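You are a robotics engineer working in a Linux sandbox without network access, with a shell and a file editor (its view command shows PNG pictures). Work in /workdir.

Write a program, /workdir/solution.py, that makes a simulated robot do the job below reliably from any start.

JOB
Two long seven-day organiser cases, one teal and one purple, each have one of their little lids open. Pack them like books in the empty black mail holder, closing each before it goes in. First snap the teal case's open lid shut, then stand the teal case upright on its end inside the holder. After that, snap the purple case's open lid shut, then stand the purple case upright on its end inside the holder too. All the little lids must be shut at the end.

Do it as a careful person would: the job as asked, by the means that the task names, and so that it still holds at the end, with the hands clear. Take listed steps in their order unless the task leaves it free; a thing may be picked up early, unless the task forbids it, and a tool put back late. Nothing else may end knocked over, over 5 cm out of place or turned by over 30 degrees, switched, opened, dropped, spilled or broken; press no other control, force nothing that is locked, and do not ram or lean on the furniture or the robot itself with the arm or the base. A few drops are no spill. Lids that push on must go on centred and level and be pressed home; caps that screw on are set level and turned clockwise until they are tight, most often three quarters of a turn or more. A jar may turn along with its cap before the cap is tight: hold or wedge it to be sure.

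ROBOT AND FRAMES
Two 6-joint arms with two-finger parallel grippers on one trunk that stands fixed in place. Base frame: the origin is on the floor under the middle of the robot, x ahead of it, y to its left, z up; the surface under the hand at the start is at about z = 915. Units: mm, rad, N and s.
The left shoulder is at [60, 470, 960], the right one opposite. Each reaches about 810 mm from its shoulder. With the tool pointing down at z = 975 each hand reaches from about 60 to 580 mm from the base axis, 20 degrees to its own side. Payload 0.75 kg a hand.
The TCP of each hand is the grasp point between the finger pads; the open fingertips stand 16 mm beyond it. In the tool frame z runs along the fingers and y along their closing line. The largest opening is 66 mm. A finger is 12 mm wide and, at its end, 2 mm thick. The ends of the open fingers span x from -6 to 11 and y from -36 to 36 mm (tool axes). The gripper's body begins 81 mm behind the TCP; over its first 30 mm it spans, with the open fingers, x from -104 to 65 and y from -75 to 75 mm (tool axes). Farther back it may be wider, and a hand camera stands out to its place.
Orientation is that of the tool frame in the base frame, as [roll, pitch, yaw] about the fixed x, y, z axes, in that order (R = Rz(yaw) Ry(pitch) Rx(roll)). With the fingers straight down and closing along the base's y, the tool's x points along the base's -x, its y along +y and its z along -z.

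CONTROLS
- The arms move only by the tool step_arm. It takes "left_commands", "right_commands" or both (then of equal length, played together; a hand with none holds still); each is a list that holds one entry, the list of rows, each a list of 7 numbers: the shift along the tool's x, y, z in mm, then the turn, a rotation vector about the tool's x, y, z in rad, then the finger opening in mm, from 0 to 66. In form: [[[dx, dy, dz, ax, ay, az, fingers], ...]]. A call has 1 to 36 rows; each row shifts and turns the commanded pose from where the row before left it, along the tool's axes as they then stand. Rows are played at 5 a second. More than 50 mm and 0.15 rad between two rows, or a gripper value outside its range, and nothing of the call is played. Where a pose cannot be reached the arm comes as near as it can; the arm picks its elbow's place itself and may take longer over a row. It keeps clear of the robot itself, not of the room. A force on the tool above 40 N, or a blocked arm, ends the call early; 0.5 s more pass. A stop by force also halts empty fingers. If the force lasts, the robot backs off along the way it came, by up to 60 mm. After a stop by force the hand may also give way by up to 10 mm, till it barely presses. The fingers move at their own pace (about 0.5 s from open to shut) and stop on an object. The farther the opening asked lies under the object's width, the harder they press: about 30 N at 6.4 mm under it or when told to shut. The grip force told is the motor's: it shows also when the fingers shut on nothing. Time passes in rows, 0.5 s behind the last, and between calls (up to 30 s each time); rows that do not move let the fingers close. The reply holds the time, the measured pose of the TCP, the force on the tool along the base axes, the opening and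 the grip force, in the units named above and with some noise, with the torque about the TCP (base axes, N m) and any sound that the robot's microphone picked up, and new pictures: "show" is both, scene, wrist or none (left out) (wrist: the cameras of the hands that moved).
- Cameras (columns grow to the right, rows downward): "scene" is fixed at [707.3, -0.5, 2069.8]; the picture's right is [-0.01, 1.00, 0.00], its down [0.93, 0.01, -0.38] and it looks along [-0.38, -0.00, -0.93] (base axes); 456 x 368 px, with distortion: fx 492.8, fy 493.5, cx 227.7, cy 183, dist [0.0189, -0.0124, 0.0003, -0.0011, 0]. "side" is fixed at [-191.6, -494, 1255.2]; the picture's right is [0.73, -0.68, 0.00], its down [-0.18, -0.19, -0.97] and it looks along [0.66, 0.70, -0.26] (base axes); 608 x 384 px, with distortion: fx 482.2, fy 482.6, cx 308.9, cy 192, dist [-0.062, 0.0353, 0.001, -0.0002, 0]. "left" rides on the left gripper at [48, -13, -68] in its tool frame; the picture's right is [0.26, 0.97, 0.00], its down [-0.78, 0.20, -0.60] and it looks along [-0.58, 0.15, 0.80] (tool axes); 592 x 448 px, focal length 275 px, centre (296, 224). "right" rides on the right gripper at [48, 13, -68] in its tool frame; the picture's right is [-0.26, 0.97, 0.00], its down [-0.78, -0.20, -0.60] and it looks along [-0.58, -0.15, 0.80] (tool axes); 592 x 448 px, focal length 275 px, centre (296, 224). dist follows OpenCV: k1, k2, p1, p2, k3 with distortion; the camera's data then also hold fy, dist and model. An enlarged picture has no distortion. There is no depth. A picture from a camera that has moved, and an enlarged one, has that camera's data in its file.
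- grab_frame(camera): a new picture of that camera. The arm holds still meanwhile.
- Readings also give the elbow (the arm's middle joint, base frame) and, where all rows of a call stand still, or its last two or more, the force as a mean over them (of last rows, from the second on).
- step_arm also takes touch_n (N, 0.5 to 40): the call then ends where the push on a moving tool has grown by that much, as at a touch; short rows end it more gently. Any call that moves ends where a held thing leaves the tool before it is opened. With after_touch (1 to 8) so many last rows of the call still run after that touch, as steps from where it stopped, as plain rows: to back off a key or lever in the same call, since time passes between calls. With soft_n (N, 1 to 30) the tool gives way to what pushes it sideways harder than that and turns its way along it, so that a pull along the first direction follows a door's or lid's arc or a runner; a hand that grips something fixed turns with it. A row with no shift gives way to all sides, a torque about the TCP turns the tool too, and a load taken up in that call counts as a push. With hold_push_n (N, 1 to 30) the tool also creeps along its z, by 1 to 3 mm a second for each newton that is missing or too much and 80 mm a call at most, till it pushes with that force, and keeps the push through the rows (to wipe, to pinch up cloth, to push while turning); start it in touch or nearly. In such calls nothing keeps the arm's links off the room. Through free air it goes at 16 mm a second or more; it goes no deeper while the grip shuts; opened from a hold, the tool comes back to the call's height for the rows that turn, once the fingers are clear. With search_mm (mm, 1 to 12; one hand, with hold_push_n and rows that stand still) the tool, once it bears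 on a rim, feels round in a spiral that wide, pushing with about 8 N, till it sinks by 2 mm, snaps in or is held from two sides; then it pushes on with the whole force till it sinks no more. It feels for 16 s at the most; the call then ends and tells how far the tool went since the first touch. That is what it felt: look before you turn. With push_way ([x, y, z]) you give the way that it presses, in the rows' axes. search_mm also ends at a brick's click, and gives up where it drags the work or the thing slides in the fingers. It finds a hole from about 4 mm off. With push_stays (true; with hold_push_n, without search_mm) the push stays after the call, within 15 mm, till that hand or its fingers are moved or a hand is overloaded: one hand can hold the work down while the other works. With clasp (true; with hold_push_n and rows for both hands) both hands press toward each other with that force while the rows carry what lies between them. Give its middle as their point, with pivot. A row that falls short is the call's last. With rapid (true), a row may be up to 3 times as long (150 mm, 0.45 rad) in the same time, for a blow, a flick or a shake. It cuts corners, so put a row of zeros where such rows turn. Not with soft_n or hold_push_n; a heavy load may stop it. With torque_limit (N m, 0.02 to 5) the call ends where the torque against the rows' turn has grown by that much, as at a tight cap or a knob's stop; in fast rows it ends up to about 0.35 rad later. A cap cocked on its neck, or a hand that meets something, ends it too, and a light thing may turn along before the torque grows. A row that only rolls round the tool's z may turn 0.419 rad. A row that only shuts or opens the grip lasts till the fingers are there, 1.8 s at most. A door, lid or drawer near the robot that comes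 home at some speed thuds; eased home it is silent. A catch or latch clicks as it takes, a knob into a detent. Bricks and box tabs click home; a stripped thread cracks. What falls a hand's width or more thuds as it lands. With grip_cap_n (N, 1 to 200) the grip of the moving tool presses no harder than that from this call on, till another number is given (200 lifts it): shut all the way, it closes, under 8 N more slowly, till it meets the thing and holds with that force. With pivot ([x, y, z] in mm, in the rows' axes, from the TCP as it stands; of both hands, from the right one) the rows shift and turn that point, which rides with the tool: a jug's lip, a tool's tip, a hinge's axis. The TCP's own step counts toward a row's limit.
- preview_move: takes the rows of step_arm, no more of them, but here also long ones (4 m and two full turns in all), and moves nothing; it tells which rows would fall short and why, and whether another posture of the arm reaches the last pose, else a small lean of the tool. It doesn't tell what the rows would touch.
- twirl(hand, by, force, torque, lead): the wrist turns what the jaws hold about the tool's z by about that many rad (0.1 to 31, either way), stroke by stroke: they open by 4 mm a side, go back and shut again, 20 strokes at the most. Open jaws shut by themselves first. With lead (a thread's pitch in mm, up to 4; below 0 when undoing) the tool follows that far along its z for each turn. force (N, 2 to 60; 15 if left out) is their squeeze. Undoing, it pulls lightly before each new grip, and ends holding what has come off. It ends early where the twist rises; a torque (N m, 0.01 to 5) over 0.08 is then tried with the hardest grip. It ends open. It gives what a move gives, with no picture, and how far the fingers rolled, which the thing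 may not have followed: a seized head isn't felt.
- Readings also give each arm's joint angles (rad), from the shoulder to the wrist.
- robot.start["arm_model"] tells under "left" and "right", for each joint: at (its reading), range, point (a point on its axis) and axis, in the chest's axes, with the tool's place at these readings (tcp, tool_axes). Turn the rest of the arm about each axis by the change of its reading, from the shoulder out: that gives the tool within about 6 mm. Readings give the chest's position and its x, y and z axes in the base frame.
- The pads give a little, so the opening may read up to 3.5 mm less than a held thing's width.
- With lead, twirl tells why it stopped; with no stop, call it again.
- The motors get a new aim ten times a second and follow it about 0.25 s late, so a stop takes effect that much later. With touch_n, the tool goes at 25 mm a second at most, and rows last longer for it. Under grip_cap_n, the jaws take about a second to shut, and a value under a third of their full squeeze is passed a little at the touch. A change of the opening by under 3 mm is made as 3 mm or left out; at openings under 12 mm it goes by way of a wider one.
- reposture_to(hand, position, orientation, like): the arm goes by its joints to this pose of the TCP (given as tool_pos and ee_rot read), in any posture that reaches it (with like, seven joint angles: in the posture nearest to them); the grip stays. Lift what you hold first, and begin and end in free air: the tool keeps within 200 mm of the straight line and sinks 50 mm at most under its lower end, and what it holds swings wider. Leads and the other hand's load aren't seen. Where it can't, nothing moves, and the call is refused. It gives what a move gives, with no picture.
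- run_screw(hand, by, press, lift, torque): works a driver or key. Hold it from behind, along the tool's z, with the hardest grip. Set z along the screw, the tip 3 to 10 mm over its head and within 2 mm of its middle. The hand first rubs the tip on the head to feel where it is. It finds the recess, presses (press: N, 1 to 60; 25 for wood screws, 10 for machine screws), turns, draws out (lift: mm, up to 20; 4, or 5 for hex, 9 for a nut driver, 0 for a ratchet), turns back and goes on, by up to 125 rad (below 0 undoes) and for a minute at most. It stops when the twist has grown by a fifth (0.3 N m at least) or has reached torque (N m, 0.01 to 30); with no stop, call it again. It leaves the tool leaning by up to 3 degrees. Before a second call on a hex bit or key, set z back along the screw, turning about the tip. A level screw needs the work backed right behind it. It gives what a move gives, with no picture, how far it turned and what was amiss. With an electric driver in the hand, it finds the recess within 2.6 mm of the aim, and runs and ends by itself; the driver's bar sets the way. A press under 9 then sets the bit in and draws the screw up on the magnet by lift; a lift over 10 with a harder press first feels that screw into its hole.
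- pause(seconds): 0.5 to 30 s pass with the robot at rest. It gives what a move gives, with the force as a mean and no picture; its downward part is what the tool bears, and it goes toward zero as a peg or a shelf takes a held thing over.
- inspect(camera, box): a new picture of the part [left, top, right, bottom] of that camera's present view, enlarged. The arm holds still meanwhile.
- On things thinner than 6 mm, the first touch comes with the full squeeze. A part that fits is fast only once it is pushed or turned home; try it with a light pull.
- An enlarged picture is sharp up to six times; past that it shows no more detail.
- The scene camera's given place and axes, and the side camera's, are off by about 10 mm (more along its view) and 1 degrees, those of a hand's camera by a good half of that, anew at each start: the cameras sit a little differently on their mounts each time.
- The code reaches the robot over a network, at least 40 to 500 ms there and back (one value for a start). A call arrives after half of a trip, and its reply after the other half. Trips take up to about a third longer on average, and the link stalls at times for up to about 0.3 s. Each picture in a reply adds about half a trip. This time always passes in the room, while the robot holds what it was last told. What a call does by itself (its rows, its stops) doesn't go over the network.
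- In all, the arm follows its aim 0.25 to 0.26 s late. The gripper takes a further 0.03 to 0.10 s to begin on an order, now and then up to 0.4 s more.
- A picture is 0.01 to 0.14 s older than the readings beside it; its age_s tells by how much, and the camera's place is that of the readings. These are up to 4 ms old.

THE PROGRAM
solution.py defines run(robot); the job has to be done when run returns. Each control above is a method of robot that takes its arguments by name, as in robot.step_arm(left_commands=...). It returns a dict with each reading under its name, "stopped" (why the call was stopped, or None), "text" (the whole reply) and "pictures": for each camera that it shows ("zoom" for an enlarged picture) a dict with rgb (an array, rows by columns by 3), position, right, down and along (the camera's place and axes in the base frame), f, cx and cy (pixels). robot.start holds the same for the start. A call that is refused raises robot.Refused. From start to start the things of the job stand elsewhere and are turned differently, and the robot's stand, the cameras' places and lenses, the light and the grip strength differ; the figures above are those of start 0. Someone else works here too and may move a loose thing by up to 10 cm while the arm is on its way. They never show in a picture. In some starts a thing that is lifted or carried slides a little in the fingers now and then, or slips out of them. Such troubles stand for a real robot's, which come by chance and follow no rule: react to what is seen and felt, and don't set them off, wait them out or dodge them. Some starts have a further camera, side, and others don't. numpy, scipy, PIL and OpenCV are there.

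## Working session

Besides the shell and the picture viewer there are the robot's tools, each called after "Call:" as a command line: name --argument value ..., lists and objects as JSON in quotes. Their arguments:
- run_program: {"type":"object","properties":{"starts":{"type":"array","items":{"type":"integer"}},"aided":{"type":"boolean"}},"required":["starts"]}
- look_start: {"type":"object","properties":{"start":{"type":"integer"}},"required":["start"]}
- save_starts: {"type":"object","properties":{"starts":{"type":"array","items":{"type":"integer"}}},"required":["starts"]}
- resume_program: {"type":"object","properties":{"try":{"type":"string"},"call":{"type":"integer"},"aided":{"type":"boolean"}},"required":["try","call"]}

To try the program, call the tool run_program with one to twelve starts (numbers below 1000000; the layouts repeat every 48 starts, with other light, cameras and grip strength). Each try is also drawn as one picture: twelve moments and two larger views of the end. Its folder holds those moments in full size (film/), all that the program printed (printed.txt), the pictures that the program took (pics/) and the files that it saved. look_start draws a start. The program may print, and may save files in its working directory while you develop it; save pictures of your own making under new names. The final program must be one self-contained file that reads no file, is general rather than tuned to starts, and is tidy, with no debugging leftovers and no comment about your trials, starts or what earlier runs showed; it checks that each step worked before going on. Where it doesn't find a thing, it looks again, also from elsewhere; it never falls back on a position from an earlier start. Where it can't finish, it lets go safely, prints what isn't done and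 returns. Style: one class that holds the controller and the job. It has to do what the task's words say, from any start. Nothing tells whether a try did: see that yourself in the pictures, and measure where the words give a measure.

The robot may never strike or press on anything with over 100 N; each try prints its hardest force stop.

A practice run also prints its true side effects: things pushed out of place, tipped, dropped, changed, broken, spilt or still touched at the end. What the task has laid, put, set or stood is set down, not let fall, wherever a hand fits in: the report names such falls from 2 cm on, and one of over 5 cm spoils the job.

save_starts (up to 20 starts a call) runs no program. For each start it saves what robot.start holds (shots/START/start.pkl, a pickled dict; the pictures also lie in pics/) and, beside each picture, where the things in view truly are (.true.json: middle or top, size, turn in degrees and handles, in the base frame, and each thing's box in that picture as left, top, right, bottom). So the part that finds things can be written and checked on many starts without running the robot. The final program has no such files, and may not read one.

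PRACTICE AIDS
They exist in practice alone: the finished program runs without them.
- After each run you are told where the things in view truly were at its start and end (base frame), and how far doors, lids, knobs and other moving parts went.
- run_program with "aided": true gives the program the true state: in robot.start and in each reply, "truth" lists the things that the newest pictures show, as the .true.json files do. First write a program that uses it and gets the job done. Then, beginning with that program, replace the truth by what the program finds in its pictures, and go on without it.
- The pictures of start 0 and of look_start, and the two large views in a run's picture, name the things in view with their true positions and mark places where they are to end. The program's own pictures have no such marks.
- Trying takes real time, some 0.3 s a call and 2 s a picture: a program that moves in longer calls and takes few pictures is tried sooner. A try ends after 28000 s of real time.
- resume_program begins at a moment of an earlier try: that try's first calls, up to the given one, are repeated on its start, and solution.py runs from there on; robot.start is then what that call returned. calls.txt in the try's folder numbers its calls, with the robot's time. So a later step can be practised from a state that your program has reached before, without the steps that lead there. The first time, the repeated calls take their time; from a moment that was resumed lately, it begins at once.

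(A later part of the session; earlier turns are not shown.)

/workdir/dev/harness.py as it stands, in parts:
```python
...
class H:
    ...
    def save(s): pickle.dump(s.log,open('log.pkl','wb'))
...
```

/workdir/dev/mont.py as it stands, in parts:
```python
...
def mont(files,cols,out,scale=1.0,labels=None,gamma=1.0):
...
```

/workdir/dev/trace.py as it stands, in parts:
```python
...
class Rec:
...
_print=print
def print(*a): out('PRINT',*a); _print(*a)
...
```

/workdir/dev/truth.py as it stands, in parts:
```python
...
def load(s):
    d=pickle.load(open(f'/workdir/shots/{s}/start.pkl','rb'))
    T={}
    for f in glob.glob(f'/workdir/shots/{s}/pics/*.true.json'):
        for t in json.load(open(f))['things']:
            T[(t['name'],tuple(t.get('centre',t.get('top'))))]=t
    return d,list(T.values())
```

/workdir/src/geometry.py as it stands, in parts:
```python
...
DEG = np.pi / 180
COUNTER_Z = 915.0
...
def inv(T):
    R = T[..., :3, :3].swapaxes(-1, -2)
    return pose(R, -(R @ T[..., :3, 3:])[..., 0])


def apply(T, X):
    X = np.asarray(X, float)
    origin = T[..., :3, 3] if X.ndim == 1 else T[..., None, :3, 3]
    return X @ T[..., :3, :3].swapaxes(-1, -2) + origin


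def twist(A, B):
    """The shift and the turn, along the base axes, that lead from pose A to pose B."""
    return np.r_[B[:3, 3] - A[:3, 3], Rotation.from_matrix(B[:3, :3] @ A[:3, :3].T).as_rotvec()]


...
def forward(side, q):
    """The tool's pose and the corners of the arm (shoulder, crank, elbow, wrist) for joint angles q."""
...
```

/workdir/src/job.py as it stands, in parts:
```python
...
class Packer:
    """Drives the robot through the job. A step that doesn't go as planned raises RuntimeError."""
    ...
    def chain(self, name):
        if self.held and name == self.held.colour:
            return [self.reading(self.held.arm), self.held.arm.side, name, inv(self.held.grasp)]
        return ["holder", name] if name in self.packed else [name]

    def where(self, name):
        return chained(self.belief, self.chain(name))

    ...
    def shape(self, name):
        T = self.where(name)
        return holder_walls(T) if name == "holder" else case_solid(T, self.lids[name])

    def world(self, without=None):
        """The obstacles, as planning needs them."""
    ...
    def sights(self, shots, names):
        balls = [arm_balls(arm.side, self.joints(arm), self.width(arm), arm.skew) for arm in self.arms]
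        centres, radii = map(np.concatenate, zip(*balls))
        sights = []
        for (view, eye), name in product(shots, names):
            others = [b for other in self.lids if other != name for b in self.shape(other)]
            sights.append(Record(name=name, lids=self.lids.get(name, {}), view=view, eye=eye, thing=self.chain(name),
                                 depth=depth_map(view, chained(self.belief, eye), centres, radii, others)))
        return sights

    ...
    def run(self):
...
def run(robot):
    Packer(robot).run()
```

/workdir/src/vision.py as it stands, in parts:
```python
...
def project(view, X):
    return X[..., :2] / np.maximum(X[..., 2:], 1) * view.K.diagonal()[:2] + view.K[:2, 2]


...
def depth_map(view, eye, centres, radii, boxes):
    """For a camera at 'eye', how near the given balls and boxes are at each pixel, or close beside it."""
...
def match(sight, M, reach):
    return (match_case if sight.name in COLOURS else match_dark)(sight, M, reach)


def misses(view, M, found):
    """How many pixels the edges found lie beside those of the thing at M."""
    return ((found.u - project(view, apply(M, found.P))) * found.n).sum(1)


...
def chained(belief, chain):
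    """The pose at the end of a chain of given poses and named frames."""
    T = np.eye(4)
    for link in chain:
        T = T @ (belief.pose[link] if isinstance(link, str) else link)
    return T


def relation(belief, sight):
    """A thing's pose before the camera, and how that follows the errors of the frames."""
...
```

```bash
cd /workdir; cat dev/mont.py dev/p1.py dev/p2.py; grep -v "^   look" runs/010_start16/trace.txt | head -60
```

```text
import sys,cv2,numpy as np
def mont(files,cols,out,scale=1.0,labels=None,gamma=1.0):
    ims=[]
    for i,f in enumerate(files):
        im=cv2.imread(f) if isinstance(f,str) else f
        if im is None: im=np.zeros((10,10,3),np.uint8)
        if gamma!=1: im=(255*(im/255.)**gamma).astype(np.uint8)
        im=cv2.resize(im,None,fx=scale,fy=scale,interpolation=cv2.INTER_CUBIC if scale>1 else cv2.INTER_AREA)
        if labels: cv2.putText(im,str(labels[i]),(4,16),0,0.55,(0,255,255),2)
        ims.append(im)
    h=max(i.shape[0] for i in ims); w=max(i.shape[1] for i in ims)
    rows=(len(ims)+cols-1)//cols
    M=np.zeros((rows*h,cols*w,3),np.uint8)
    for k,im in enumerate(ims):
        M[k//cols*h:k//cols*h+im.shape[0],k%cols*w:k%cols*w+im.shape[1]]=im
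    cv2.imwrite(out,M)
import pickle,time,sys
for f in('geometry','planning'): exec(open(f'/workdir/src/{f}.py').read())
np.set_printoptions(suppress=True,linewidth=170,precision=2)
Ls=pickle.load(open('/workdir/dev/layouts.pkl','rb'))
Hs={}
for k,L in Ls.items():
    H=L['O']['holder']; Hs.setdefault((int(round(np.degrees(np.arctan2(H[1,0],H[0,0]))/45)),int(H[0,3]),int(round(H[1,3]/10)*10)),H)
def mkworld(H,standing=[],lying=[]):
    return Record(H=H,room=H,fixed=moved(H,KEEP_OUT)+ROBOT_STAND,counter=box((*COUNTER_FROM,-400),(*COUNTER_TO,0),H),holder=holder_solid(H),standing=standing,lying=lying)
def descr(G,path,H):
    K=inv(H)@path; z=G[:3,2]; e=np.sign(K[-1][2,0])
    return f"e{e:+.0f} r{np.sign(G[:3,0]@(e*-z[2],0,z[0]*e)):+.0f} b{np.degrees(np.arctan2(-e*z[0],-z[2])):4.0f} xg{e*(G@shift(3))[0,3]:4.0f} psi{np.degrees(np.arctan2(-K[-1][1,2],-K[-1][0,2])):5.0f} tilt{np.degrees(np.arcsin(e*K[0][0,0])):4.0f}"
if __name__=='__main__':
  for key in sorted(Hs):
    if key[0]==0 and (key[2]<100): continue
    H=Hs[key]; w=mkworld(H); print(key)
    for side in SHOULDER:
        arm=Record(side=side,skew=np.eye(4),avoid=[],opening=66); G,end,gr=grasp_choices(side,(-30,-15,0,15,30,45,60,75,90,105),(34,68,102))
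        for x in(-60,0,55):
            t=time.time(); r,p=placings(arm,G,end,[x],w); r=r+gr; i=r.argmin()
            if r[i]<20: print('  ',side[0],x,f'{r[i]:.2f} n<2:{(r<2).sum()}',descr(G[i],p[i],H),f'{time.time()-t:.1f}s')
def explain(arm,T,opening,w):
    fingers,palm=finger_balls(opening),palm_balls(arm.side); q=joints_for(arm,T); links,radii=link_balls(forward(arm.side,q)[1])
    F,P=apply(T,fingers[:,:3]),apply(T,palm[:,:3]); out=[]
    names=dict(zip('fridge cabinet tubes jars table pole'.split(),[[b] for b in w.fixed])); names.update(pocket=w.holder[:1],plate=w.holder[1:],standing=w.standing,lying=w.lying,counter=[w.counter])
    for pn,(X,r) in dict(F=(F,fingers[:,3]),P=(P,palm[:,3]),L=(links,radii)).items():
        for n,b in names.items():
            if b:
                g=gaps(X,r,b)
                if g.min()<22: out.append(f'{pn}-{n}[{g.argmin()}]{g.min():.0f}')
    m=np.minimum(q-JOINT_MIN,JOINT_MAX-q); i,j=np.unravel_index(np.nanargmin(m),m.shape)
    return ' '.join(out)+f' q{j+1}[{i}] {m[i,j]:.2f}'
from p1 import *
arms=[Record(side=s,skew=np.eye(4),avoid=[],opening=66) for s in SHOULDER]
def fmt(K,H):
    K=inv(H)@K; return f"({K[0,3]:.0f},{K[1,3]:.0f},{np.degrees(np.arctan2(K[1,0],K[0,0])):.0f})"
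V='v' in sys.argv; sel=[int(a) for a in sys.argv[1:] if a!='v'] or sorted(Ls)
for k in sel:
    O=Ls[k]['O']; H=O['holder']; t=time.time(); standing=[]; txt=f"{k:2d} {np.round(H[:2,3]).astype(int)}"
    for n in COLOURS:
        w=mkworld(H,standing,case_solid(O['purple'],{5:70*DEG}) if n=='teal' else []); K=O[n]
        slots=slot_costs(arms,w) if n=='teal' else dict.fromkeys(SLOTS,0)
        lo=min(slots.values()); slots={x:c-lo for x,c in slots.items()}
        for it in range(3):
            p=plan_standing(arms,K,slots,w)
            if not np.isfinite(p.risk): txt+=' | NONE'; break
            if V:
                txt+='\n      pick: '+explain(p.arm,pick_path(K@p.grasp),66,w)+'\n      put: '+(explain(p.arm,p.path@p.grasp,64,w) if p.goal is None else explain(p.arm,pick_path(p.goal@p.grasp),66,w))+'\n   '
            if p.goal is None:
                txt+=f" | {p.arm.side[0]} {p.risk:.1f} {descr(p.grasp,p.path,H)} x{(inv(H)@p.path[-1])[0,3]:.0f}".replace('  ',' '); standing=case_solid(p.path[-1]); break
            txt+=f" | MOVE {p.arm.side[0]} {p.risk:.1f} {fmt(p.goal,H)}"; K=p.goal
    print(txt,f'{time.time()-t:.0f}s',flush=True)
survey  #0 t=0
  found teal #2 (308 211 915|0.0 0.0 -156.5) {3: 70}  et(-4 -4 -0|-0.5 -0.2 -0.6)
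  found purple #2 (406 153 915|0.1 -0.0 -135.8) {5: 70}  et(-4 -1 -0|-0.5 -0.2 -0.4) ep(-4 -2 -0|-0.3 -0.4 -0.8)
  found holder #4 (215 316 915|0.0 0.1 45.1) {}  et(-1 2 -0|-0.5 -0.2 -0.3) ep(-1 1 -0|-0.3 -0.4 -0.7) eh(-1 1 -0|-0.0 0.1 0.1)
  found teal #13 (311 217 915|-0.0 0.0 -156.3) {3: 70}  et(-1 2 -0|-0.5 -0.2 -0.4) ep(-1 1 -1|-0.3 -0.2 -0.7) eh(-1 1 -0|-0.0 0.1 0.1)
  found purple #13 (409 156 915|0.1 -0.0 -135.5) {5: 70}  et(-2 2 -0|-0.5 -0.2 -0.4) ep(-1 1 -0|-0.4 -0.1 -0.6) eh(-1 1 0|-0.0 0.2 0.2)
  found holder #13 (216 316 915|-0.0 0.1 45.3) {}  et(-1 2 -0|-0.5 -0.2 -0.4) ep(-0 1 -0|-0.3 -0.1 -0.6) eh(-0 1 0|-0.0 0.1 0.3)
shut_lid teal #13 t=27
  plan_closing 0s left risk 0.2 z[ 0.  0. -1.] x[ 0.9 -0.5  0. ]
  lens left (2 -3 -6|0.2 0.2 -0.4)
   move #32 miss (-0 0 -4|0.4 0.6 -0.2)
   press 9 #34 (-0 -0 -4|-0.9 -1.1 0.0) [5.0, -4.7, 15.8]
   press 13 #35 (1 -1 -0|-0.4 -0.4 -0.0) [4.0, -3.8, 18.6]
     ! 36 ['heard'] None
   press 18 #36 (-0 0 -2|-0.3 -0.4 0.1) [4.2, -1.5, 23.8]
take teal #41 t=77
  plan_standing 5s left risk 7.4 from (-3,-139,159) grasp [-37.  -4.  24.] z[ 0.  0. -1.] x[1. 0. 0.] goal (240,-50,-105)
lay_down  #59 t=112
let_go  #71 t=128
   press 2 #72 (-1 0 -6|0.0 0.0 0.0) [1.8, 0.3, 5.5]
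take teal #77 t=138
  plan_standing 3s left risk 5.5 from (240,-49,-105) grasp [-102.8   -4.    28.8] z[1.  0.  0.3] x[ 0.3  0.  -1. ] slot [62.  12.5] facing 90 tilt 0
PRINT setback: the teal case is not seen where it should be
back_off  #92 t=172
survey  #95 t=177
  found teal #106 (420 450 915|0.1 0.0 -60.1) {}  et(2 -0 -0|0.4 -0.6 0.3) ep(1 -2 -1|-0.5 -0.3 -0.5) eh(-0 -1 0|-0.1 0.2 0.1)
  found purple #106 (411 154 915|0.1 -0.1 -135.5) {5: 70}  et(2 -0 -0|0.4 -0.6 0.3) ep(1 -1 -1|-0.4 -0.1 -0.5) eh(-0 -1 0|-0.1 0.2 0.1)
  found holder #106 (216 314 915|0.0 0.2 45.1) {}  et(2 -0 -0|0.4 -0.6 0.3) ep(1 -1 -1|-0.4 -0.1 -0.5) eh(0 -1 0|-0.1 0.1 0.1)
take teal #106 t=200
  plan_standing 3s left risk 3.6 from (240,-48,-105) grasp [-102.4   -4.    28.9] z[1.  0.  0.1] x[ 0.1  0.  -1. ] slot [62.  12.5] facing 90 tilt 0
PRINT setback: the teal case is not seen where it should be
back_off  #121 t=239
survey  #124 t=245
  found teal #134 (420 450 915|0.1 0.0 -60.1) {}  et(2 -0 -0|0.4 -0.6 0.3) ep(1 -1 -1|-0.4 -0.2 -0.5) eh(-0 -1 0|-0.1 0.1 0.1)
  found purple #134 (411 154 915|0.1 -0.1 -135.4) {5: 70}  et(2 -0 -0|0.4 -0.6 0.3) ep(1 -1 -1|-0.4 -0.1 -0.5) eh(-0 -1 0|-0.1 0.1 0.1)
  found holder #134 (216 314 915|-0.0 0.2 45.1) {}  et(2 -0 -0|0.4 -0.6 0.3) ep(1 -1 -1|-0.4 -0.1 -0.5) eh(0 -1 0|-0.1 0.1 0.1)
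take teal #134 t=266
  plan_standing 3s left risk 3.5 from (240,-48,-105) grasp [-102.4   -4.    28.9] z[1.  0.  0.1] x[ 0.1  0.  -1. ] slot [62.  12.5] facing 90 tilt 0
PRINT setback: the teal case is not seen where it should be
back_off  #150 t=308
survey  #153 t=314
  found teal #164 (420 450 915|0.1 0.0 -60.1) {}  et(2 -0 -0|0.4 -0.6 0.3) ep(0 -1 -1|-0.4 -0.2 -0.5) eh(-0 -1 0|-0.1 0.1 0.1)
  found purple #164 (411 154 915|0.1 -0.1 -135.4) {5: 70}  et(2 -0 -0|0.4 -0.6 0.3) ep(0 -1 -1|-0.4 -0.1 -0.5) eh(-0 -1 0|-0.1 0.1 0.1)
  found holder #164 (216 314 915|0.0 0.1 45.1) {}  et(2 -0 -0|0.4 -0.6 0.3) ep(1 -1 -1|-0.4 -0.1 -0.5) eh(0 -1 0|-0.1 0.1 0.1)
take teal #164 t=337
  plan_standing 2s left risk 3.5 from (240,-48,-105) grasp [-102.4   -4.    28.9] z[1.  0.  0.1] x[ 0.1  0.  -1. ] slot [62.  12.5] facing 90 tilt 0
PRINT setback: the teal case is not seen where it should be
end #189 real 1902s {'grab_frame:scene': (1, 1.7), 'grab_frame:side': (1, 1.9), 'inspect:scene': (16, 3.1), 'inspect:side': (16, 2.4), 'step_arm:': (136, 11.8), 'grab_frame:left': (19, 5.1)}
```

```bash
cd /workdir; ls runs/010_start16/pics | tail -30; python - <<'E'
from PIL import Image
ims=[Image.open(p) for p in ['runs/010_start16/pics/110_left.png','runs/010_start16/pics/114_left.png','runs/010_start12/pics/125_left.png','runs/010_start12/pics/130_left.png']]
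W=Image.new('RGB',(592*2,448*2))
for i,im in enumerate(ims): W.paste(im,(592*(i%2),448*(i//2)))
W.save('/tmp/m1.png')
E
```

```text
144_zoom.json
144_zoom.png
145_left.json
145_left.png
148_left.json
148_left.png
162_zoom.json
162_zoom.png
163_zoom.json
163_zoom.png
175_zoom.json
175_zoom.png
176_zoom.json
176_zoom.png
177_left.json
177_left.png
181_left.json
181_left.png
196_zoom.json
196_zoom.png
197_zoom.json
197_zoom.png
208_zoom.json
208_zoom.png
209_zoom.json
209_zoom.png
210_left.json
210_left.png
214_left.json
214_left.png
```

View /tmp/m1.png

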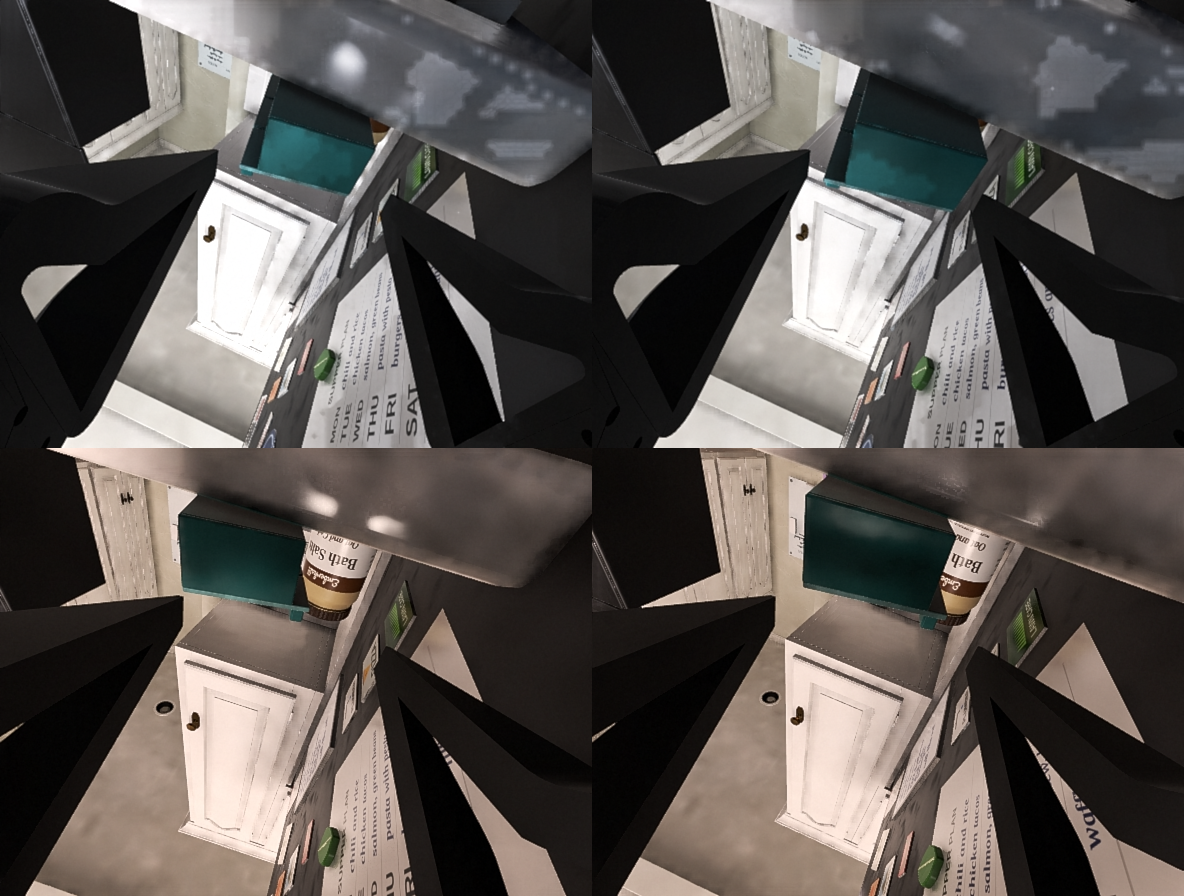

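```bash
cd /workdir
cat > dev/replay.py <<'E'
# replay.py RUN [stop_call] [draw_from]: feeds a logged run to the current sources; resyncs on pictures
import sys,os,pickle
os.environ['REPLAY']='1'
exec(''.join(open(f'/workdir/src/{f}.py').read() for f in('geometry','vision','planning','job'))+open('/workdir/dev/trace.py').read())
sys.path.insert(0,'/workdir/dev'); from mont import mont
class End(BaseException): pass
class Fake:
    class Refused(Exception): pass
    def __init__(s,run,stop):
        s.start,s.log=pickle.load(open(f'/workdir/runs/{run}/log.pkl','rb')); s.i=0; s.stop=min(stop,len(s.log)); s.last=dict(s.start); s.start=s.last; s.idle=0
    def step_arm(s,**kw):
        if s.i>=s.stop: raise End
        if s.log[s.i][0]=='step_arm': s.last=dict(s.log[s.i][2]); s.i+=1; s.idle=0
        else:
            s.idle+=1
            if s.idle>12: raise End
        return s.last
    def pic(s,name,camera):
        while s.i<s.stop:
            m,kw,r=s.log[s.i]; s.i+=1
            if m=='step_arm': s.last.clear(); s.last.update(r)
            elif m==name and kw['camera']==camera: REC[0].n=s.i-1; return r
        raise End
    def grab_frame(s,camera): return s.pic('grab_frame',camera)
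    def inspect(s,camera,box): return s.pic('inspect',camera)
def draw_sights(belief,S):
    ims=[]
    for view in {id(s.view):s.view for s in S}.values():
        im=(255*(np.clip(view.im,0,255)/255)**0.7).astype(np.uint8)[...,::-1].copy()
        for s in S:
            if s.view is not view: continue
            M=relation(belief,s)[0]; f=match(s,M,4)
            if f is None: continue
            for u,r,w in zip(project(view,apply(M,f.P)),misses(view,M,f),f.weight):
                cv2.circle(im,tuple(np.round(u).astype(int).tolist()),1,(0,255,0) if w>0 and abs(r)<1.6 else (0,0,255),-1)
        ims.append(im)
    return ims
REC=[None]; PICS={}
def replay(run,stop=10**6,draw_from=10**6,quiet=False):
    global DRAW,out
    r=Rec(Fake(run,stop)); REC[0]=r; p=Packer(r)
    def d(self,res):
        if r.n>=draw_from: PICS[r.n]=draw_sights(self.belief,[s for S in res.values() for s in S])
    DRAW=d
    if not quiet: out=lambda *a: _print(*a,flush=True)
    try: p.run()
    except End: pass
    return p
if __name__=='__main__':
    a=sys.argv; p=replay(a[1],*map(int,a[2:]))
    if PICS: mont([im for k in PICS for im in PICS[k]][-9:],3,'/tmp/replay.png',0.8)
E
python - <<'E'
import re
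s=open('/workdir/src/job.py').read()
s=s.replace("""            others = [b for other in self.lids if other != name for b in self.shape(other)]
            sights.append(Record(name=name, lids=self.lids.get(name, {}), view=view, eye=eye, thing=self.chain(name),
                                 depth=depth_map(view, chained(self.belief, eye), centres, radii, others)))""",
"""            others, T = [b for other in self.lids if other != name for b in self.shape(other)], chained(self.belief, eye)
            if T[2, 3] < COUNTER_Z + 10:
                others.append(self.world().counter)
            sights.append(Record(name=name, lids=self.lids.get(name, {}), view=view, eye=eye, thing=self.chain(name),
                                 depth=depth_map(view, T, centres, radii, others)))""")
open('/workdir/src/job.py','w').write(s)
E
export OMP_NUM_THREADS=1 OPENBLAS_NUM_THREADS=1
(time timeout 550 python dev/replay.py 010_start16 92 80 > /tmp/r16.txt 2>&1; cp /tmp/replay.png /tmp/r16.png) 2>&1 | grep real & 
(sleep 20; timeout 550 python dev/replay.py 010_start12 112 90 > /tmp/r12.txt 2>&1) ; wait; tail -8 /tmp/r16.txt; tail -8 /tmp/r12.txt
```

```text
real	0m51.048s
   look #71 s0.7 t:167/197,146/172,200/230 p:236/288,297/338,0/0 h:176/240,212/255,0/0 skew(1 -3 -4|0.7 -0.8 0.3) slip(1 2 0|-0.2 -0.5 -0.5) w48.9 et(2 -0 1|1.1 -1.4 -0.0) ep(1 -1 -0|-0.3 -0.5 -0.4) eh(-0 -0 0|0.0 0.1 0.1)
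let_go  #71 t=128
   press 2 #72 (-1 0 -6|0.0 0.0 0.0) [1.8, 0.3, 5.5]
   look #77 s1.3 t:167/211,178/218,184/198 p:248/287,300/338,0/0 h:183/240,201/255,9/9 skew(0 -3 -3|0.3 -0.6 0.4) et(2 0 -1|0.3 -0.5 -0.1) ep(1 -1 -0|-0.4 -0.5 -0.5) eh(-0 -0 0|-0.1 0.2 0.1)
take teal #77 t=138
  plan_standing 3s left risk 5.5 from (240,-49,-105) grasp [-102.8   -4.    28.8] z[1.  0.  0.3] x[ 0.3  0.  -1. ] slot [62.  12.5] facing 90 tilt 0
   look #88 s1.1 t:290/334,213/252,35/58 p:245/287,297/338,0/0 h:184/240,207/255,17/17 skew(3 -3 -4|0.6 0.7 -0.6) et(2 -0 -1|0.3 -0.5 -0.0) ep(1 -2 -1|-0.5 -0.3 -0.5) eh(0 -1 0|-0.1 0.2 0.1)
   look #92 s0.5 t:37/57 p:0/0 h:15/15 skew(3 -2 -3|0.6 0.9 -0.8) et(2 -0 -1|0.3 -0.5 0.1) ep(1 -2 -1|-0.5 -0.3 -0.5) eh(-0 -1 0|-0.1 0.2 0.1)
                  ~~~~~~^^^^^^^^^^^^^^^^^^^^^^
  File "/workdir/dev/replay.py", line 46, in replay
    try: p.run()
         ~~~~~^^
  File "<string>", line 1389, in run
  File "<string>", line 1232, in park
  File "<string>", line 1204, in travel
RuntimeError: there is no clear way for the left arm
```

```bash
cd /workdir; tail -32 /tmp/r12.txt | head -24 | cut -c1-260
```

```text
   look #76 s1.9 t:105/182,207/265,217/270 p:282/313,176/233,57/66 h:91/147,136/164,0/0 skew(-1 2 -4|0.1 -2.8 -5.8) slip(0 1 -0|0.1 -0.1 0.5) w49.9 et(1 3 1|0.2 0.0 0.0) ep(1 3 -0|0.5 0.3 -0.1) eh(0 2 0|-0.1 0.0 0.1)
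   look #82 s1.0 t:86/183,190/233,212/270 p:282/313,170/233,81/99 h:91/147,141/164,0/0 skew(-0 2 -3|0.4 -2.5 -6.2) slip(0 1 -0|0.1 0.1 0.6) w49.9 et(1 3 1|0.0 0.4 0.0) ep(1 3 -0|0.5 0.3 -0.1) eh(0 2 0|-0.1 0.0 0.1)
   look #87 s2.5 t:95/183,191/227,202/271 p:281/313,170/233,77/96 h:91/147,139/164,0/0 skew(0 3 -3|0.4 -2.6 -6.1) slip(-0 2 -1|-0.4 -0.1 0.6) w49.9 et(1 4 1|-0.1 0.6 -0.1) ep(1 3 -0|0.5 0.3 -0.1) eh(0 2 0|-0.1 0.0 0.1)
let_go  #87 t=151
   press 2 #88 (4 0 -1|-0.1 -1.2 -0.2) [1.5, -1.0, 6.5]
   look #93 s2.0 t:173/212,231/274,219/240 p:278/313,171/233,132/161 h:86/146,142/164,0/0 skew(-0 2 -2|0.7 -3.0 -5.9) et(0 3 -0|-0.4 0.5 0.1) ep(-0 3 -1|0.7 0.7 0.0) eh(-1 2 -0|-0.2 0.1 0.2)
take teal #93 t=160
  plan_standing 2s left risk 5.2 from (224,-53,73) grasp [102.4  -4.   28.9] z[-1.   0.   0.1] x[-0.1  0.  -1. ] slot [-66.   12.5] facing 90 tilt 30
   look #102 s3.3 t:189/251,229/272,23/41 p:285/313,169/233,0/20 h:89/146,138/164,11/11 skew(0 13 -8|-4.2 -1.8 -4.4) et(1 2 -0|-0.4 0.5 0.1) ep(-0 3 -1|0.6 0.7 -0.0) eh(-0 1 -0|-0.2 0.1 0.2)
PRINT setback: the left hand is held up
setback: the left hand is held up
back_off  #105 t=185
survey  #108 t=185
PRINT setback: there is no clear way for the left arm
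setback: there is no clear way for the left arm
survey  #108 t=185
PRINT setback: there is no clear way for the left arm
setback: there is no clear way for the left arm
survey  #108 t=185
PRINT setback: there is no clear way for the left arm
setback: there is no clear way for the left arm
Traceback (most recent call last):
  File "/workdir/dev/replay.py", line 50, in <module>
    a=sys.argv; p=replay(a[1],*map(int,a[2:]))
```

View /tmp/r16.png

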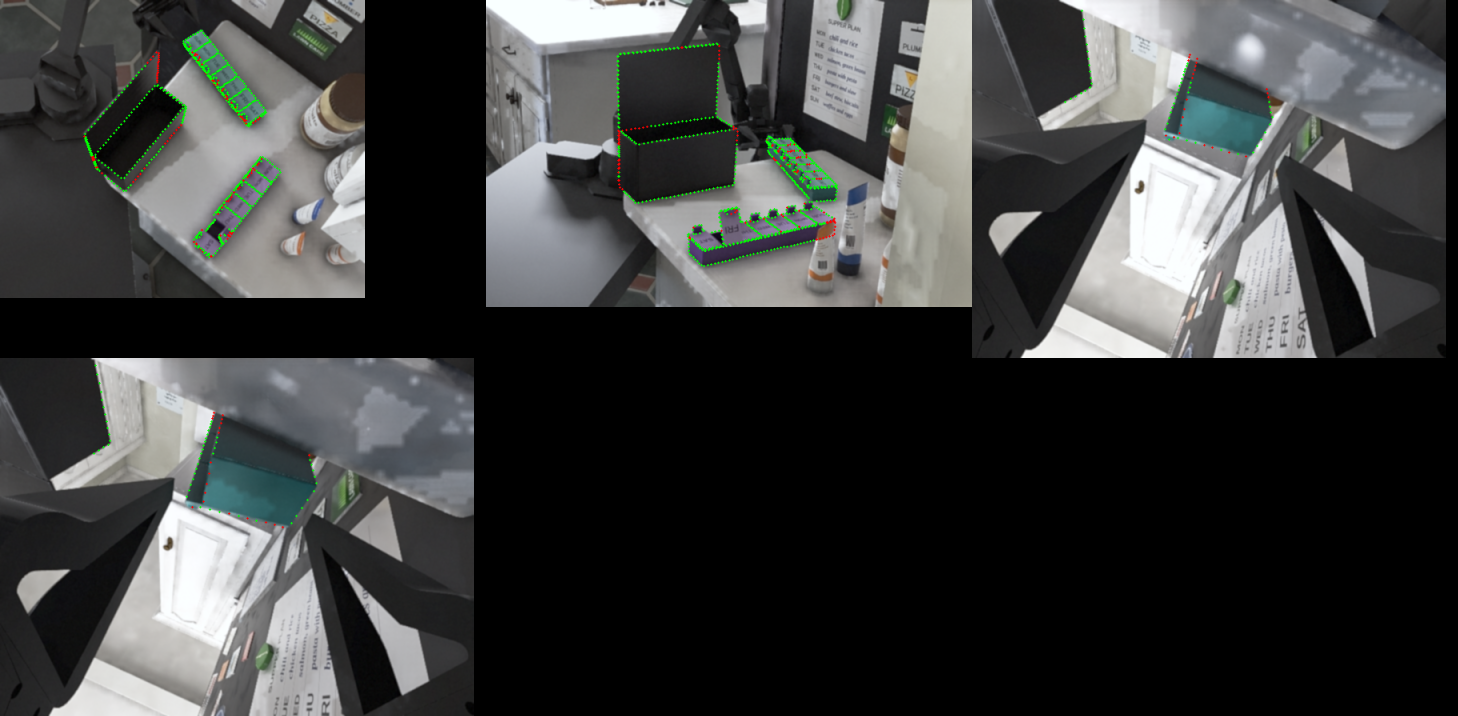

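```bash
cd /workdir; sed -i 's/    except End: pass/    except (End,RuntimeError): pass/' dev/replay.py; export OMP_NUM_THREADS=1 OPENBLAS_NUM_THREADS=1; timeout 550 python dev/replay.py 010_start12 103 100 > /tmp/r12.txt 2>&1; grep -n "look #10\|move" runs/010_start12/trace.txt | cut -c1-200 | tail; python - <<'E'
import pickle,numpy as np
s,log=pickle.load(open('/workdir/runs/010_start12/log.pkl','rb'))
for i in range(90,108):
    m,kw,r=log[i]
    if m=='step_arm': print(i+1,len(kw['left_commands'][0]) if 'left_commands' in kw else 'R',r['left_tool_pos'],r['left_ee_rot'],r['left_joint angles'],r['left_ft_force'])
    else: print(i+1,m,kw)
E
```

```text
33:   look #102 s2.9 t:192/251,230/272,10/98 p:284/313,169/233,0/60 h:89/145,138/164,11/11 skew(6 10 -2|-3.6 -1.4 -4.3) et(-0 4 -0|-0.4 0.5 0.1) ep(-1 4 -1|0.6 0.7 0.0) eh(-1 2 -0|-0.2 0.1 0.2)
34:   look #106 s4.2 t:10/57 p:1/76 h:11/12 skew(-4 12 -3|-2.9 6.5 -0.5) et(1 2 -0|-0.4 0.5 -0.0) ep(-0 3 -1|0.6 0.7 -0.0) eh(-1 1 -0|-0.2 0.1 0.2)
91 inspect {'camera': 'scene', 'box': [60, 135, 349, 368]}
92 inspect {'camera': 'side', 'box': [122, 111, 436, 310]}
93 grab_frame {'camera': 'left'}
94 2 [369.4, 436.5, 1011.1] [3.122, 0.215, 1.992] [-0.012, -0.213, 0.0, 1.984, 0.197, 1.274, -1.211] [0.9, -1.5, -8.6]
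95 11 [235.2, 411.1, 1067.7] [-2.241, 0.447, 2.592] [-0.452, -0.374, 0.0, 2.218, 0.763, 1.922, -1.189] [10.4, 3.5, 1.0]
96 7 [261.3, 444.0, 1048.1] [-1.937, 0.894, 2.894] [-0.717, -0.161, 0.0, 2.344, 0.958, 1.95, -1.742] [2.7, -1.7, 3.9]
97 6 [281.1, 495.0, 1024.0] [-1.334, 1.225, -2.56] [-0.949, 0.094, 0.0, 2.433, 1.112, 1.967, -2.26] [2.7, 1.2, 5.2]
98 7 [339.4, 502.6, 938.3] [0.791, 1.447, -0.259] [-0.848, 0.438, 0.0, 2.391, 1.281, 1.754, -2.93] [-7.2, -5.3, 7.2]
99 1 [340.2, 503.9, 936.8] [0.927, 1.442, -0.126] [-0.85, 0.44, 0.0, 2.382, 1.274, 1.747, -2.939] [-4.6, -6.7, 7.1]
100 inspect {'camera': 'scene', 'box': [60, 134, 350, 368]}
101 inspect {'camera': 'side', 'box': [122, 111, 436, 310]}
102 grab_frame {'camera': 'left'}
103 2 [339.8, 489.2, 939.1] [0.702, 1.454, -0.415] [-0.799, 0.442, 0.0, 2.379, 1.265, 1.763, -2.911] [2.1, 4.2, -6.2]
104 1 [338.9, 485.8, 941.9] [0.637, 1.443, -0.496] [-0.789, 0.44, 0.0, 2.379, 1.265, 1.777, -2.909] [4.2, 6.1, -10.0]
105 1 [338.6, 485.5, 946.1] [0.684, 1.445, -0.45] [-0.787, 0.421, 0.0, 2.382, 1.265, 1.778, -2.897] [5.1, 8.0, -10.9]
106 grab_frame {'camera': 'left'}
107 2 [338.4, 485.2, 946.4] [0.684, 1.445, -0.449] [-0.787, 0.419, 0.0, 2.384, 1.267, 1.778, -2.897] [4.6, 5.8, -10.2]
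108 15 [330.4, 495.8, 940.0] [0.077, 1.328, -1.039] [-0.824, 0.548, 0.0, 2.372, 1.26, 1.887, -2.944] [-5.4, -4.6, 5.5]
```

View /tmp/replay.png

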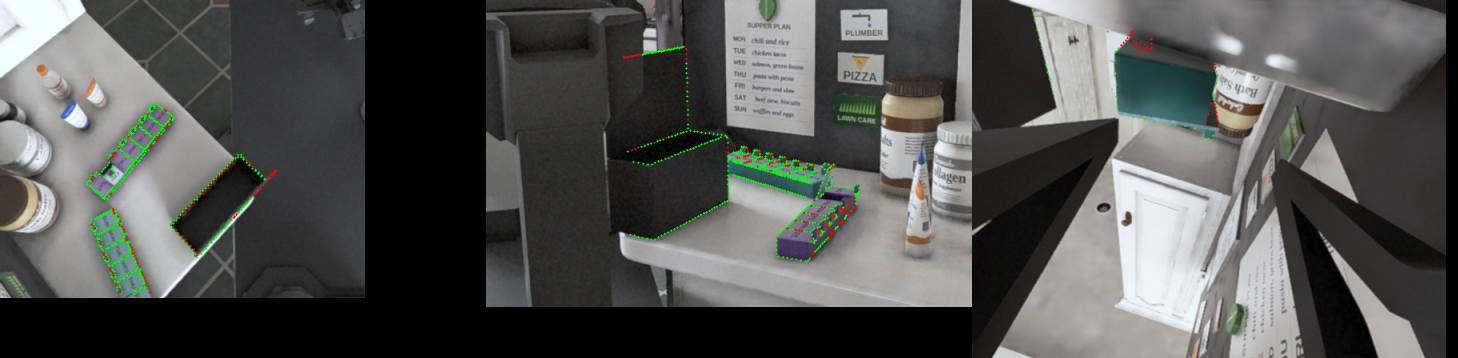

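```bash
cd /workdir; cat > dev/skewfit.py <<'E'
import sys,re,pickle,glob
exec(open('/workdir/src/geometry.py').read())
np.set_printoptions(suppress=True,linewidth=200,precision=1)
def jac(side,q):
    T=forward(side,q)[0]; return np.array([twist(np.eye(4),inv(T)@forward(side,q+1e-4*e)[0])/1e-4 for e in np.eye(6)]).T
W=np.repeat([1/2.,1/(0.7*DEG)],3)
for run in sys.argv[1:]:
    start,log=pickle.load(open(f'{run}/log.pkl','rb')); D={'left':[],'right':[]}
    for line in open(f'{run}/trace.txt'):
        m=re.search(r'look #(\d+).*skew\(([^)]*)\)',line)
        if not m: continue
        n=int(m[1]); s=np.array(m[2].replace('|',' ').split(),float); s[3:]*=DEG; side=log[n-1][1]['camera']
        r=next(r for mm,kw,r in log[n-1::-1] if mm=='step_arm'); D[side].append((n,np.delete(r[side+'_joint angles'],2),s,'slip' in line))
    for side,d in D.items():
        if not d: continue
        J=np.array([jac(side,q) for _,q,_,_ in d]); S=np.array([s for _,_,s,_ in d]); print(run,side,len(d))
        I=np.broadcast_to(np.eye(6),J.shape)
        for name,A,pr in(('const',I,np.repeat([10,6*DEG],3)),('joint',J,np.full(6,4*DEG)),('both',np.concatenate([J,I],2),np.r_[np.full(6,1.5*DEG),np.repeat([3,4*DEG],3)])):
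            B=(A*W[:,None]).reshape(-1,A.shape[2]); x=np.linalg.solve(B.T@B+np.diag(pr**-2.),B.T@(S*W).ravel()); R=S-A@x
            print('  ',name,'rms',np.sqrt((R**2).mean(0))/np.repeat([1,DEG],3),'x',x/np.where(pr<1,DEG,1))
        if 'v' in run or 1:
            for (n,q,s,h),r in list(zip(d,R))[::3]: print('     ',n,'H' if h else ' ',q,s/np.repeat([1,DEG],3),r/np.repeat([1,DEG],3))
E
python dev/skewfit.py runs/009_start22 runs/010_start7
```

```text
runs/009_start22 right 23
   const rms [2.5 1.2 0.8 1.1 0.6 0.4] x [ 0.1  1.7 -3.4  0.1 -0.   6.1]
   joint rms [1.3 2.1 0.8 0.6 0.4 0.3] x [-0.2 -0.8  0.7  0.6 -0.7  5.7]
   both rms [1.2 1.3 0.7 0.6 0.4 0.3] x [-0.2 -0.7  0.6  0.5 -0.6  0.7  0.   1.6 -0.7  0.2  0.1  5. ]
      26   [ 0.9  0.5  0.9  0.   1.7 -2.2] [ 2.   4.  -3.   1.2 -0.3  6.3] [ 2.2  2.2  0.4  0.1 -0.4  0.4]
      51   [0.9 0.2 1.5 0.  1.4 0.9] [-1.   0.  -2.  -0.4  0.4  6.4] [-1.6 -1.3  0.6  0.3  0.3  0.3]
      70 H [0.6 0.4 1.  1.5 0.9 1.6] [ 4.   1.  -4.  -1.2  0.9  5.5] [-0.4 -2.4 -0.1 -0.5  0.3 -0.5]
      87 H [0.7 0.5 1.4 1.8 1.  1.2] [ 3.   4.  -4.  -2.   0.8  5.6] [-0.4 -0.1 -0.3 -1.2  0.5 -0.4]
      106   [ 0.8  0.5  1.3 -0.6  1.2  0.7] [ 1.   1.  -3.  -0.2 -0.2  5.9] [ 1.3  0.5 -0.4  0.4 -0.2 -0.3]
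      127   [ 0.9 -0.1  2.1 -0.6  0.9 -2. ] [-0.   1.  -3.   0.5 -0.7  5.9] [ 1.  -1.4 -1.  -0.4 -0.7 -0.4]
      149 H [ 0.9  0.2  1.1  0.6  0.9 -0.7] [-4.   2.  -4.   1.  -0.7  6.5] [-1.4  1.1  0.8  0.5  0.   0.4]
      167 H [ 0.9  0.2  1.5  0.8  0.7 -1.1] [-3.   1.  -4.   1.6 -0.5  6.5] [-1.   1.2  0.7  0.8  0.   0.2]
runs/010_start7 right 13
   const rms [2.1 2.6 1.4 1.2 0.8 0.1] x [ 0.   0.4 -5.8  0.4  0.3 -3.3]
   joint rms [2.8 1.8 1.4 0.4 0.5 0.2] x [ 0.1  0.1 -1.3 -0.2  2.3 -3.5]
   both rms [0.6 0.5 0.8 0.2 0.2 0.2] x [-0.2  0.5 -1.6 -0.1  2.4 -0.5  2.4  2.6 -3.2 -0.5  0.3 -3.3]
      21   [ 1.   0.7  0.7 -0.6  1.2  1.5] [-2.  -1.  -5.   1.3 -0.1 -3.1] [-0.   0.5 -0.2  0.2 -0.2 -0. ]
      57   [ 1.   0.7  0.8 -0.6  1.1  1.5] [-3.  -1.  -5.   1.2  0.2 -3.3] [-0.7 -0.  -0.2  0.1  0.3 -0.2]
      74 H [ 0.8  0.8  0.7 -0.3  1.2  0.8] [ 1.  -1.  -5.   1.   1.2 -3.2] [-0.7  1.   0.7  0.3  0.1  0.1]
      91   [ 1.   0.5  1.2 -0.4  1.   0.9] [ 0.  -2.  -5.   1.   0.9 -3.4] [ 0.4 -1.   0.3  0.1  0.1 -0.1]
      113 H [ 1.   0.5  1.1  0.   1.5 -2.3] [ 3.   5.  -8.  -1.8 -1.  -3.5] [ 0.9 -0.3 -0.5 -0.3 -0.4  0.1]
```

```bash
cd /workdir; grep -v "^   look" runs/010_start7/trace.txt | cut -c1-220 | tail -42; cat > /tmp/d7.py <<'E'
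import sys; sys.path.insert(0,'/workdir/dev')
import replay as R, pickle
f=R.plan_travel; saved=[]
def g(*a):
    w=f(*a)
    if w is None: saved.append(a); pickle.dump(a,open(sys.argv[2],'wb')); raise R.End
    return w
R.plan_travel=g
R.replay(sys.argv[1],quiet=True); print(len(saved))
E
export OMP_NUM_THREADS=1 OPENBLAS_NUM_THREADS=1; timeout 500 python /tmp/d7.py 010_start7 /tmp/t7.pkl | tail -3
```

```text
survey  #0 t=0
  found teal #2 (506 -37 915|-0.1 0.1 7.9) {3: 70}  et(-8 -2 -0|0.8 0.2 -0.1)
  found purple #2 (494 -120 915|0.0 0.0 -1.1) {5: 70}  et(-6 -2 -0|0.8 0.2 -0.0) ep(-6 -2 -0|0.5 0.1 0.3)
  found holder #4 (473 119 915|0.1 0.0 -0.0) {}  et(-3 -2 -0|0.8 0.2 0.0) ep(-3 -3 -0|0.5 0.1 0.3) eh(-2 -1 -0|0.1 0.0 -0.0)
  found teal #10 (512 -37 915|-0.0 0.0 8.0) {3: 70}  et(-2 -2 -0|0.9 0.2 0.0) ep(-3 -2 -0|0.7 0.1 0.3) eh(-2 -1 -0|0.1 0.0 -0.0)
  found purple #10 (497 -121 915|0.0 0.1 -1.0) {5: 70}  et(-4 -3 -0|0.9 0.2 0.1) ep(-4 -3 -0|0.7 0.1 0.3) eh(-4 -2 -0|0.1 0.0 0.1)
  found holder #10 (472 118 915|0.1 0.0 0.1) {}  et(-3 -3 -0|0.9 0.2 0.0) ep(-3 -3 -0|0.7 0.1 0.3) eh(-3 -2 -0|0.1 0.0 0.1)
shut_lid teal #10 t=17
  plan_closing 0s right risk 1.0 z[ 0.7  0.  -0.7] x[-0.6  0.5 -0.6]
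  lens right (-4 -4 3|0.0 -0.3 -0.3)
PRINT setback: the right hand is held up
back_off  #26 t=46
survey  #28 t=52
  found teal #33 (514 -35 915|-0.0 0.0 8.0) {3: 70}  et(-0 -0 -0|0.9 0.2 -0.0) ep(-0 -0 -0|0.7 0.1 0.1) eh(0 1 -0|0.1 0.0 -0.0)
  found purple #33 (500 -119 915|0.0 0.1 -1.1) {5: 70}  et(-0 -0 -0|0.9 0.1 -0.0) ep(-0 -0 -0|0.7 0.1 0.2) eh(0 1 -0|0.1 0.0 -0.0)
  found holder #33 (475 121 915|0.1 0.0 0.1) {}  et(0 -1 -0|0.9 0.1 -0.0) ep(-0 -1 -0|0.7 0.1 0.2) eh(0 1 -0|0.1 0.0 0.1)
shut_lid teal #33 t=58
  plan_closing 0s right risk 1.0 z[ 0.7  0.  -0.7] x[-0.6  0.5 -0.6]
   press 9 #51 (3 2 -2|1.9 -1.9 0.1) [6.8, 10.2, 10.2]
     ! 52 ['heard'] None
   press 13 #52 (1 1 -2|1.1 -0.9 -0.1) [-0.4, -0.6, 14.8]
take teal #57 t=97
  plan_standing 2s right risk 4.5 from (45,-158,8) grasp [ 2.6 -4.  26. ] z[ 0.5  0.  -0.9] x[-0.9  0.  -0.5] goal (-40,-140,15)
lay_down  #74 t=125
let_go  #85 t=140
   press 2 #86 (1 1 -12|-0.2 -0.1 0.1) [0.8, 1.7, 6.2]
take teal #91 t=150
  plan_standing 2s right risk 2.2 from (-40,-143,15) grasp [-105.   -4.   24.] z[ 0.  0. -1.] x[1. 0. 0.] slot [35.4 13.2] facing 70 tilt 15
stand  #113 t=181
PRINT setback: there is no clear way for the right arm
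stand  #113 t=181
PRINT setback: there is no clear way for the right arm
stand  #113 t=181
PRINT setback: there is no clear way for the right arm
end #118 real 839s {'grab_frame:scene': (1, 1.3), 'grab_frame:side': (1, 1.1), 'inspect:scene': (13, 2.6), 'inspect:side': (13, 1.2), 'step_arm:': (75, 8.0), 'grab_frame:right': (15, 7.4)}
setback: there is no clear way for the right arm
setback: there is no clear way for the right arm
0
```

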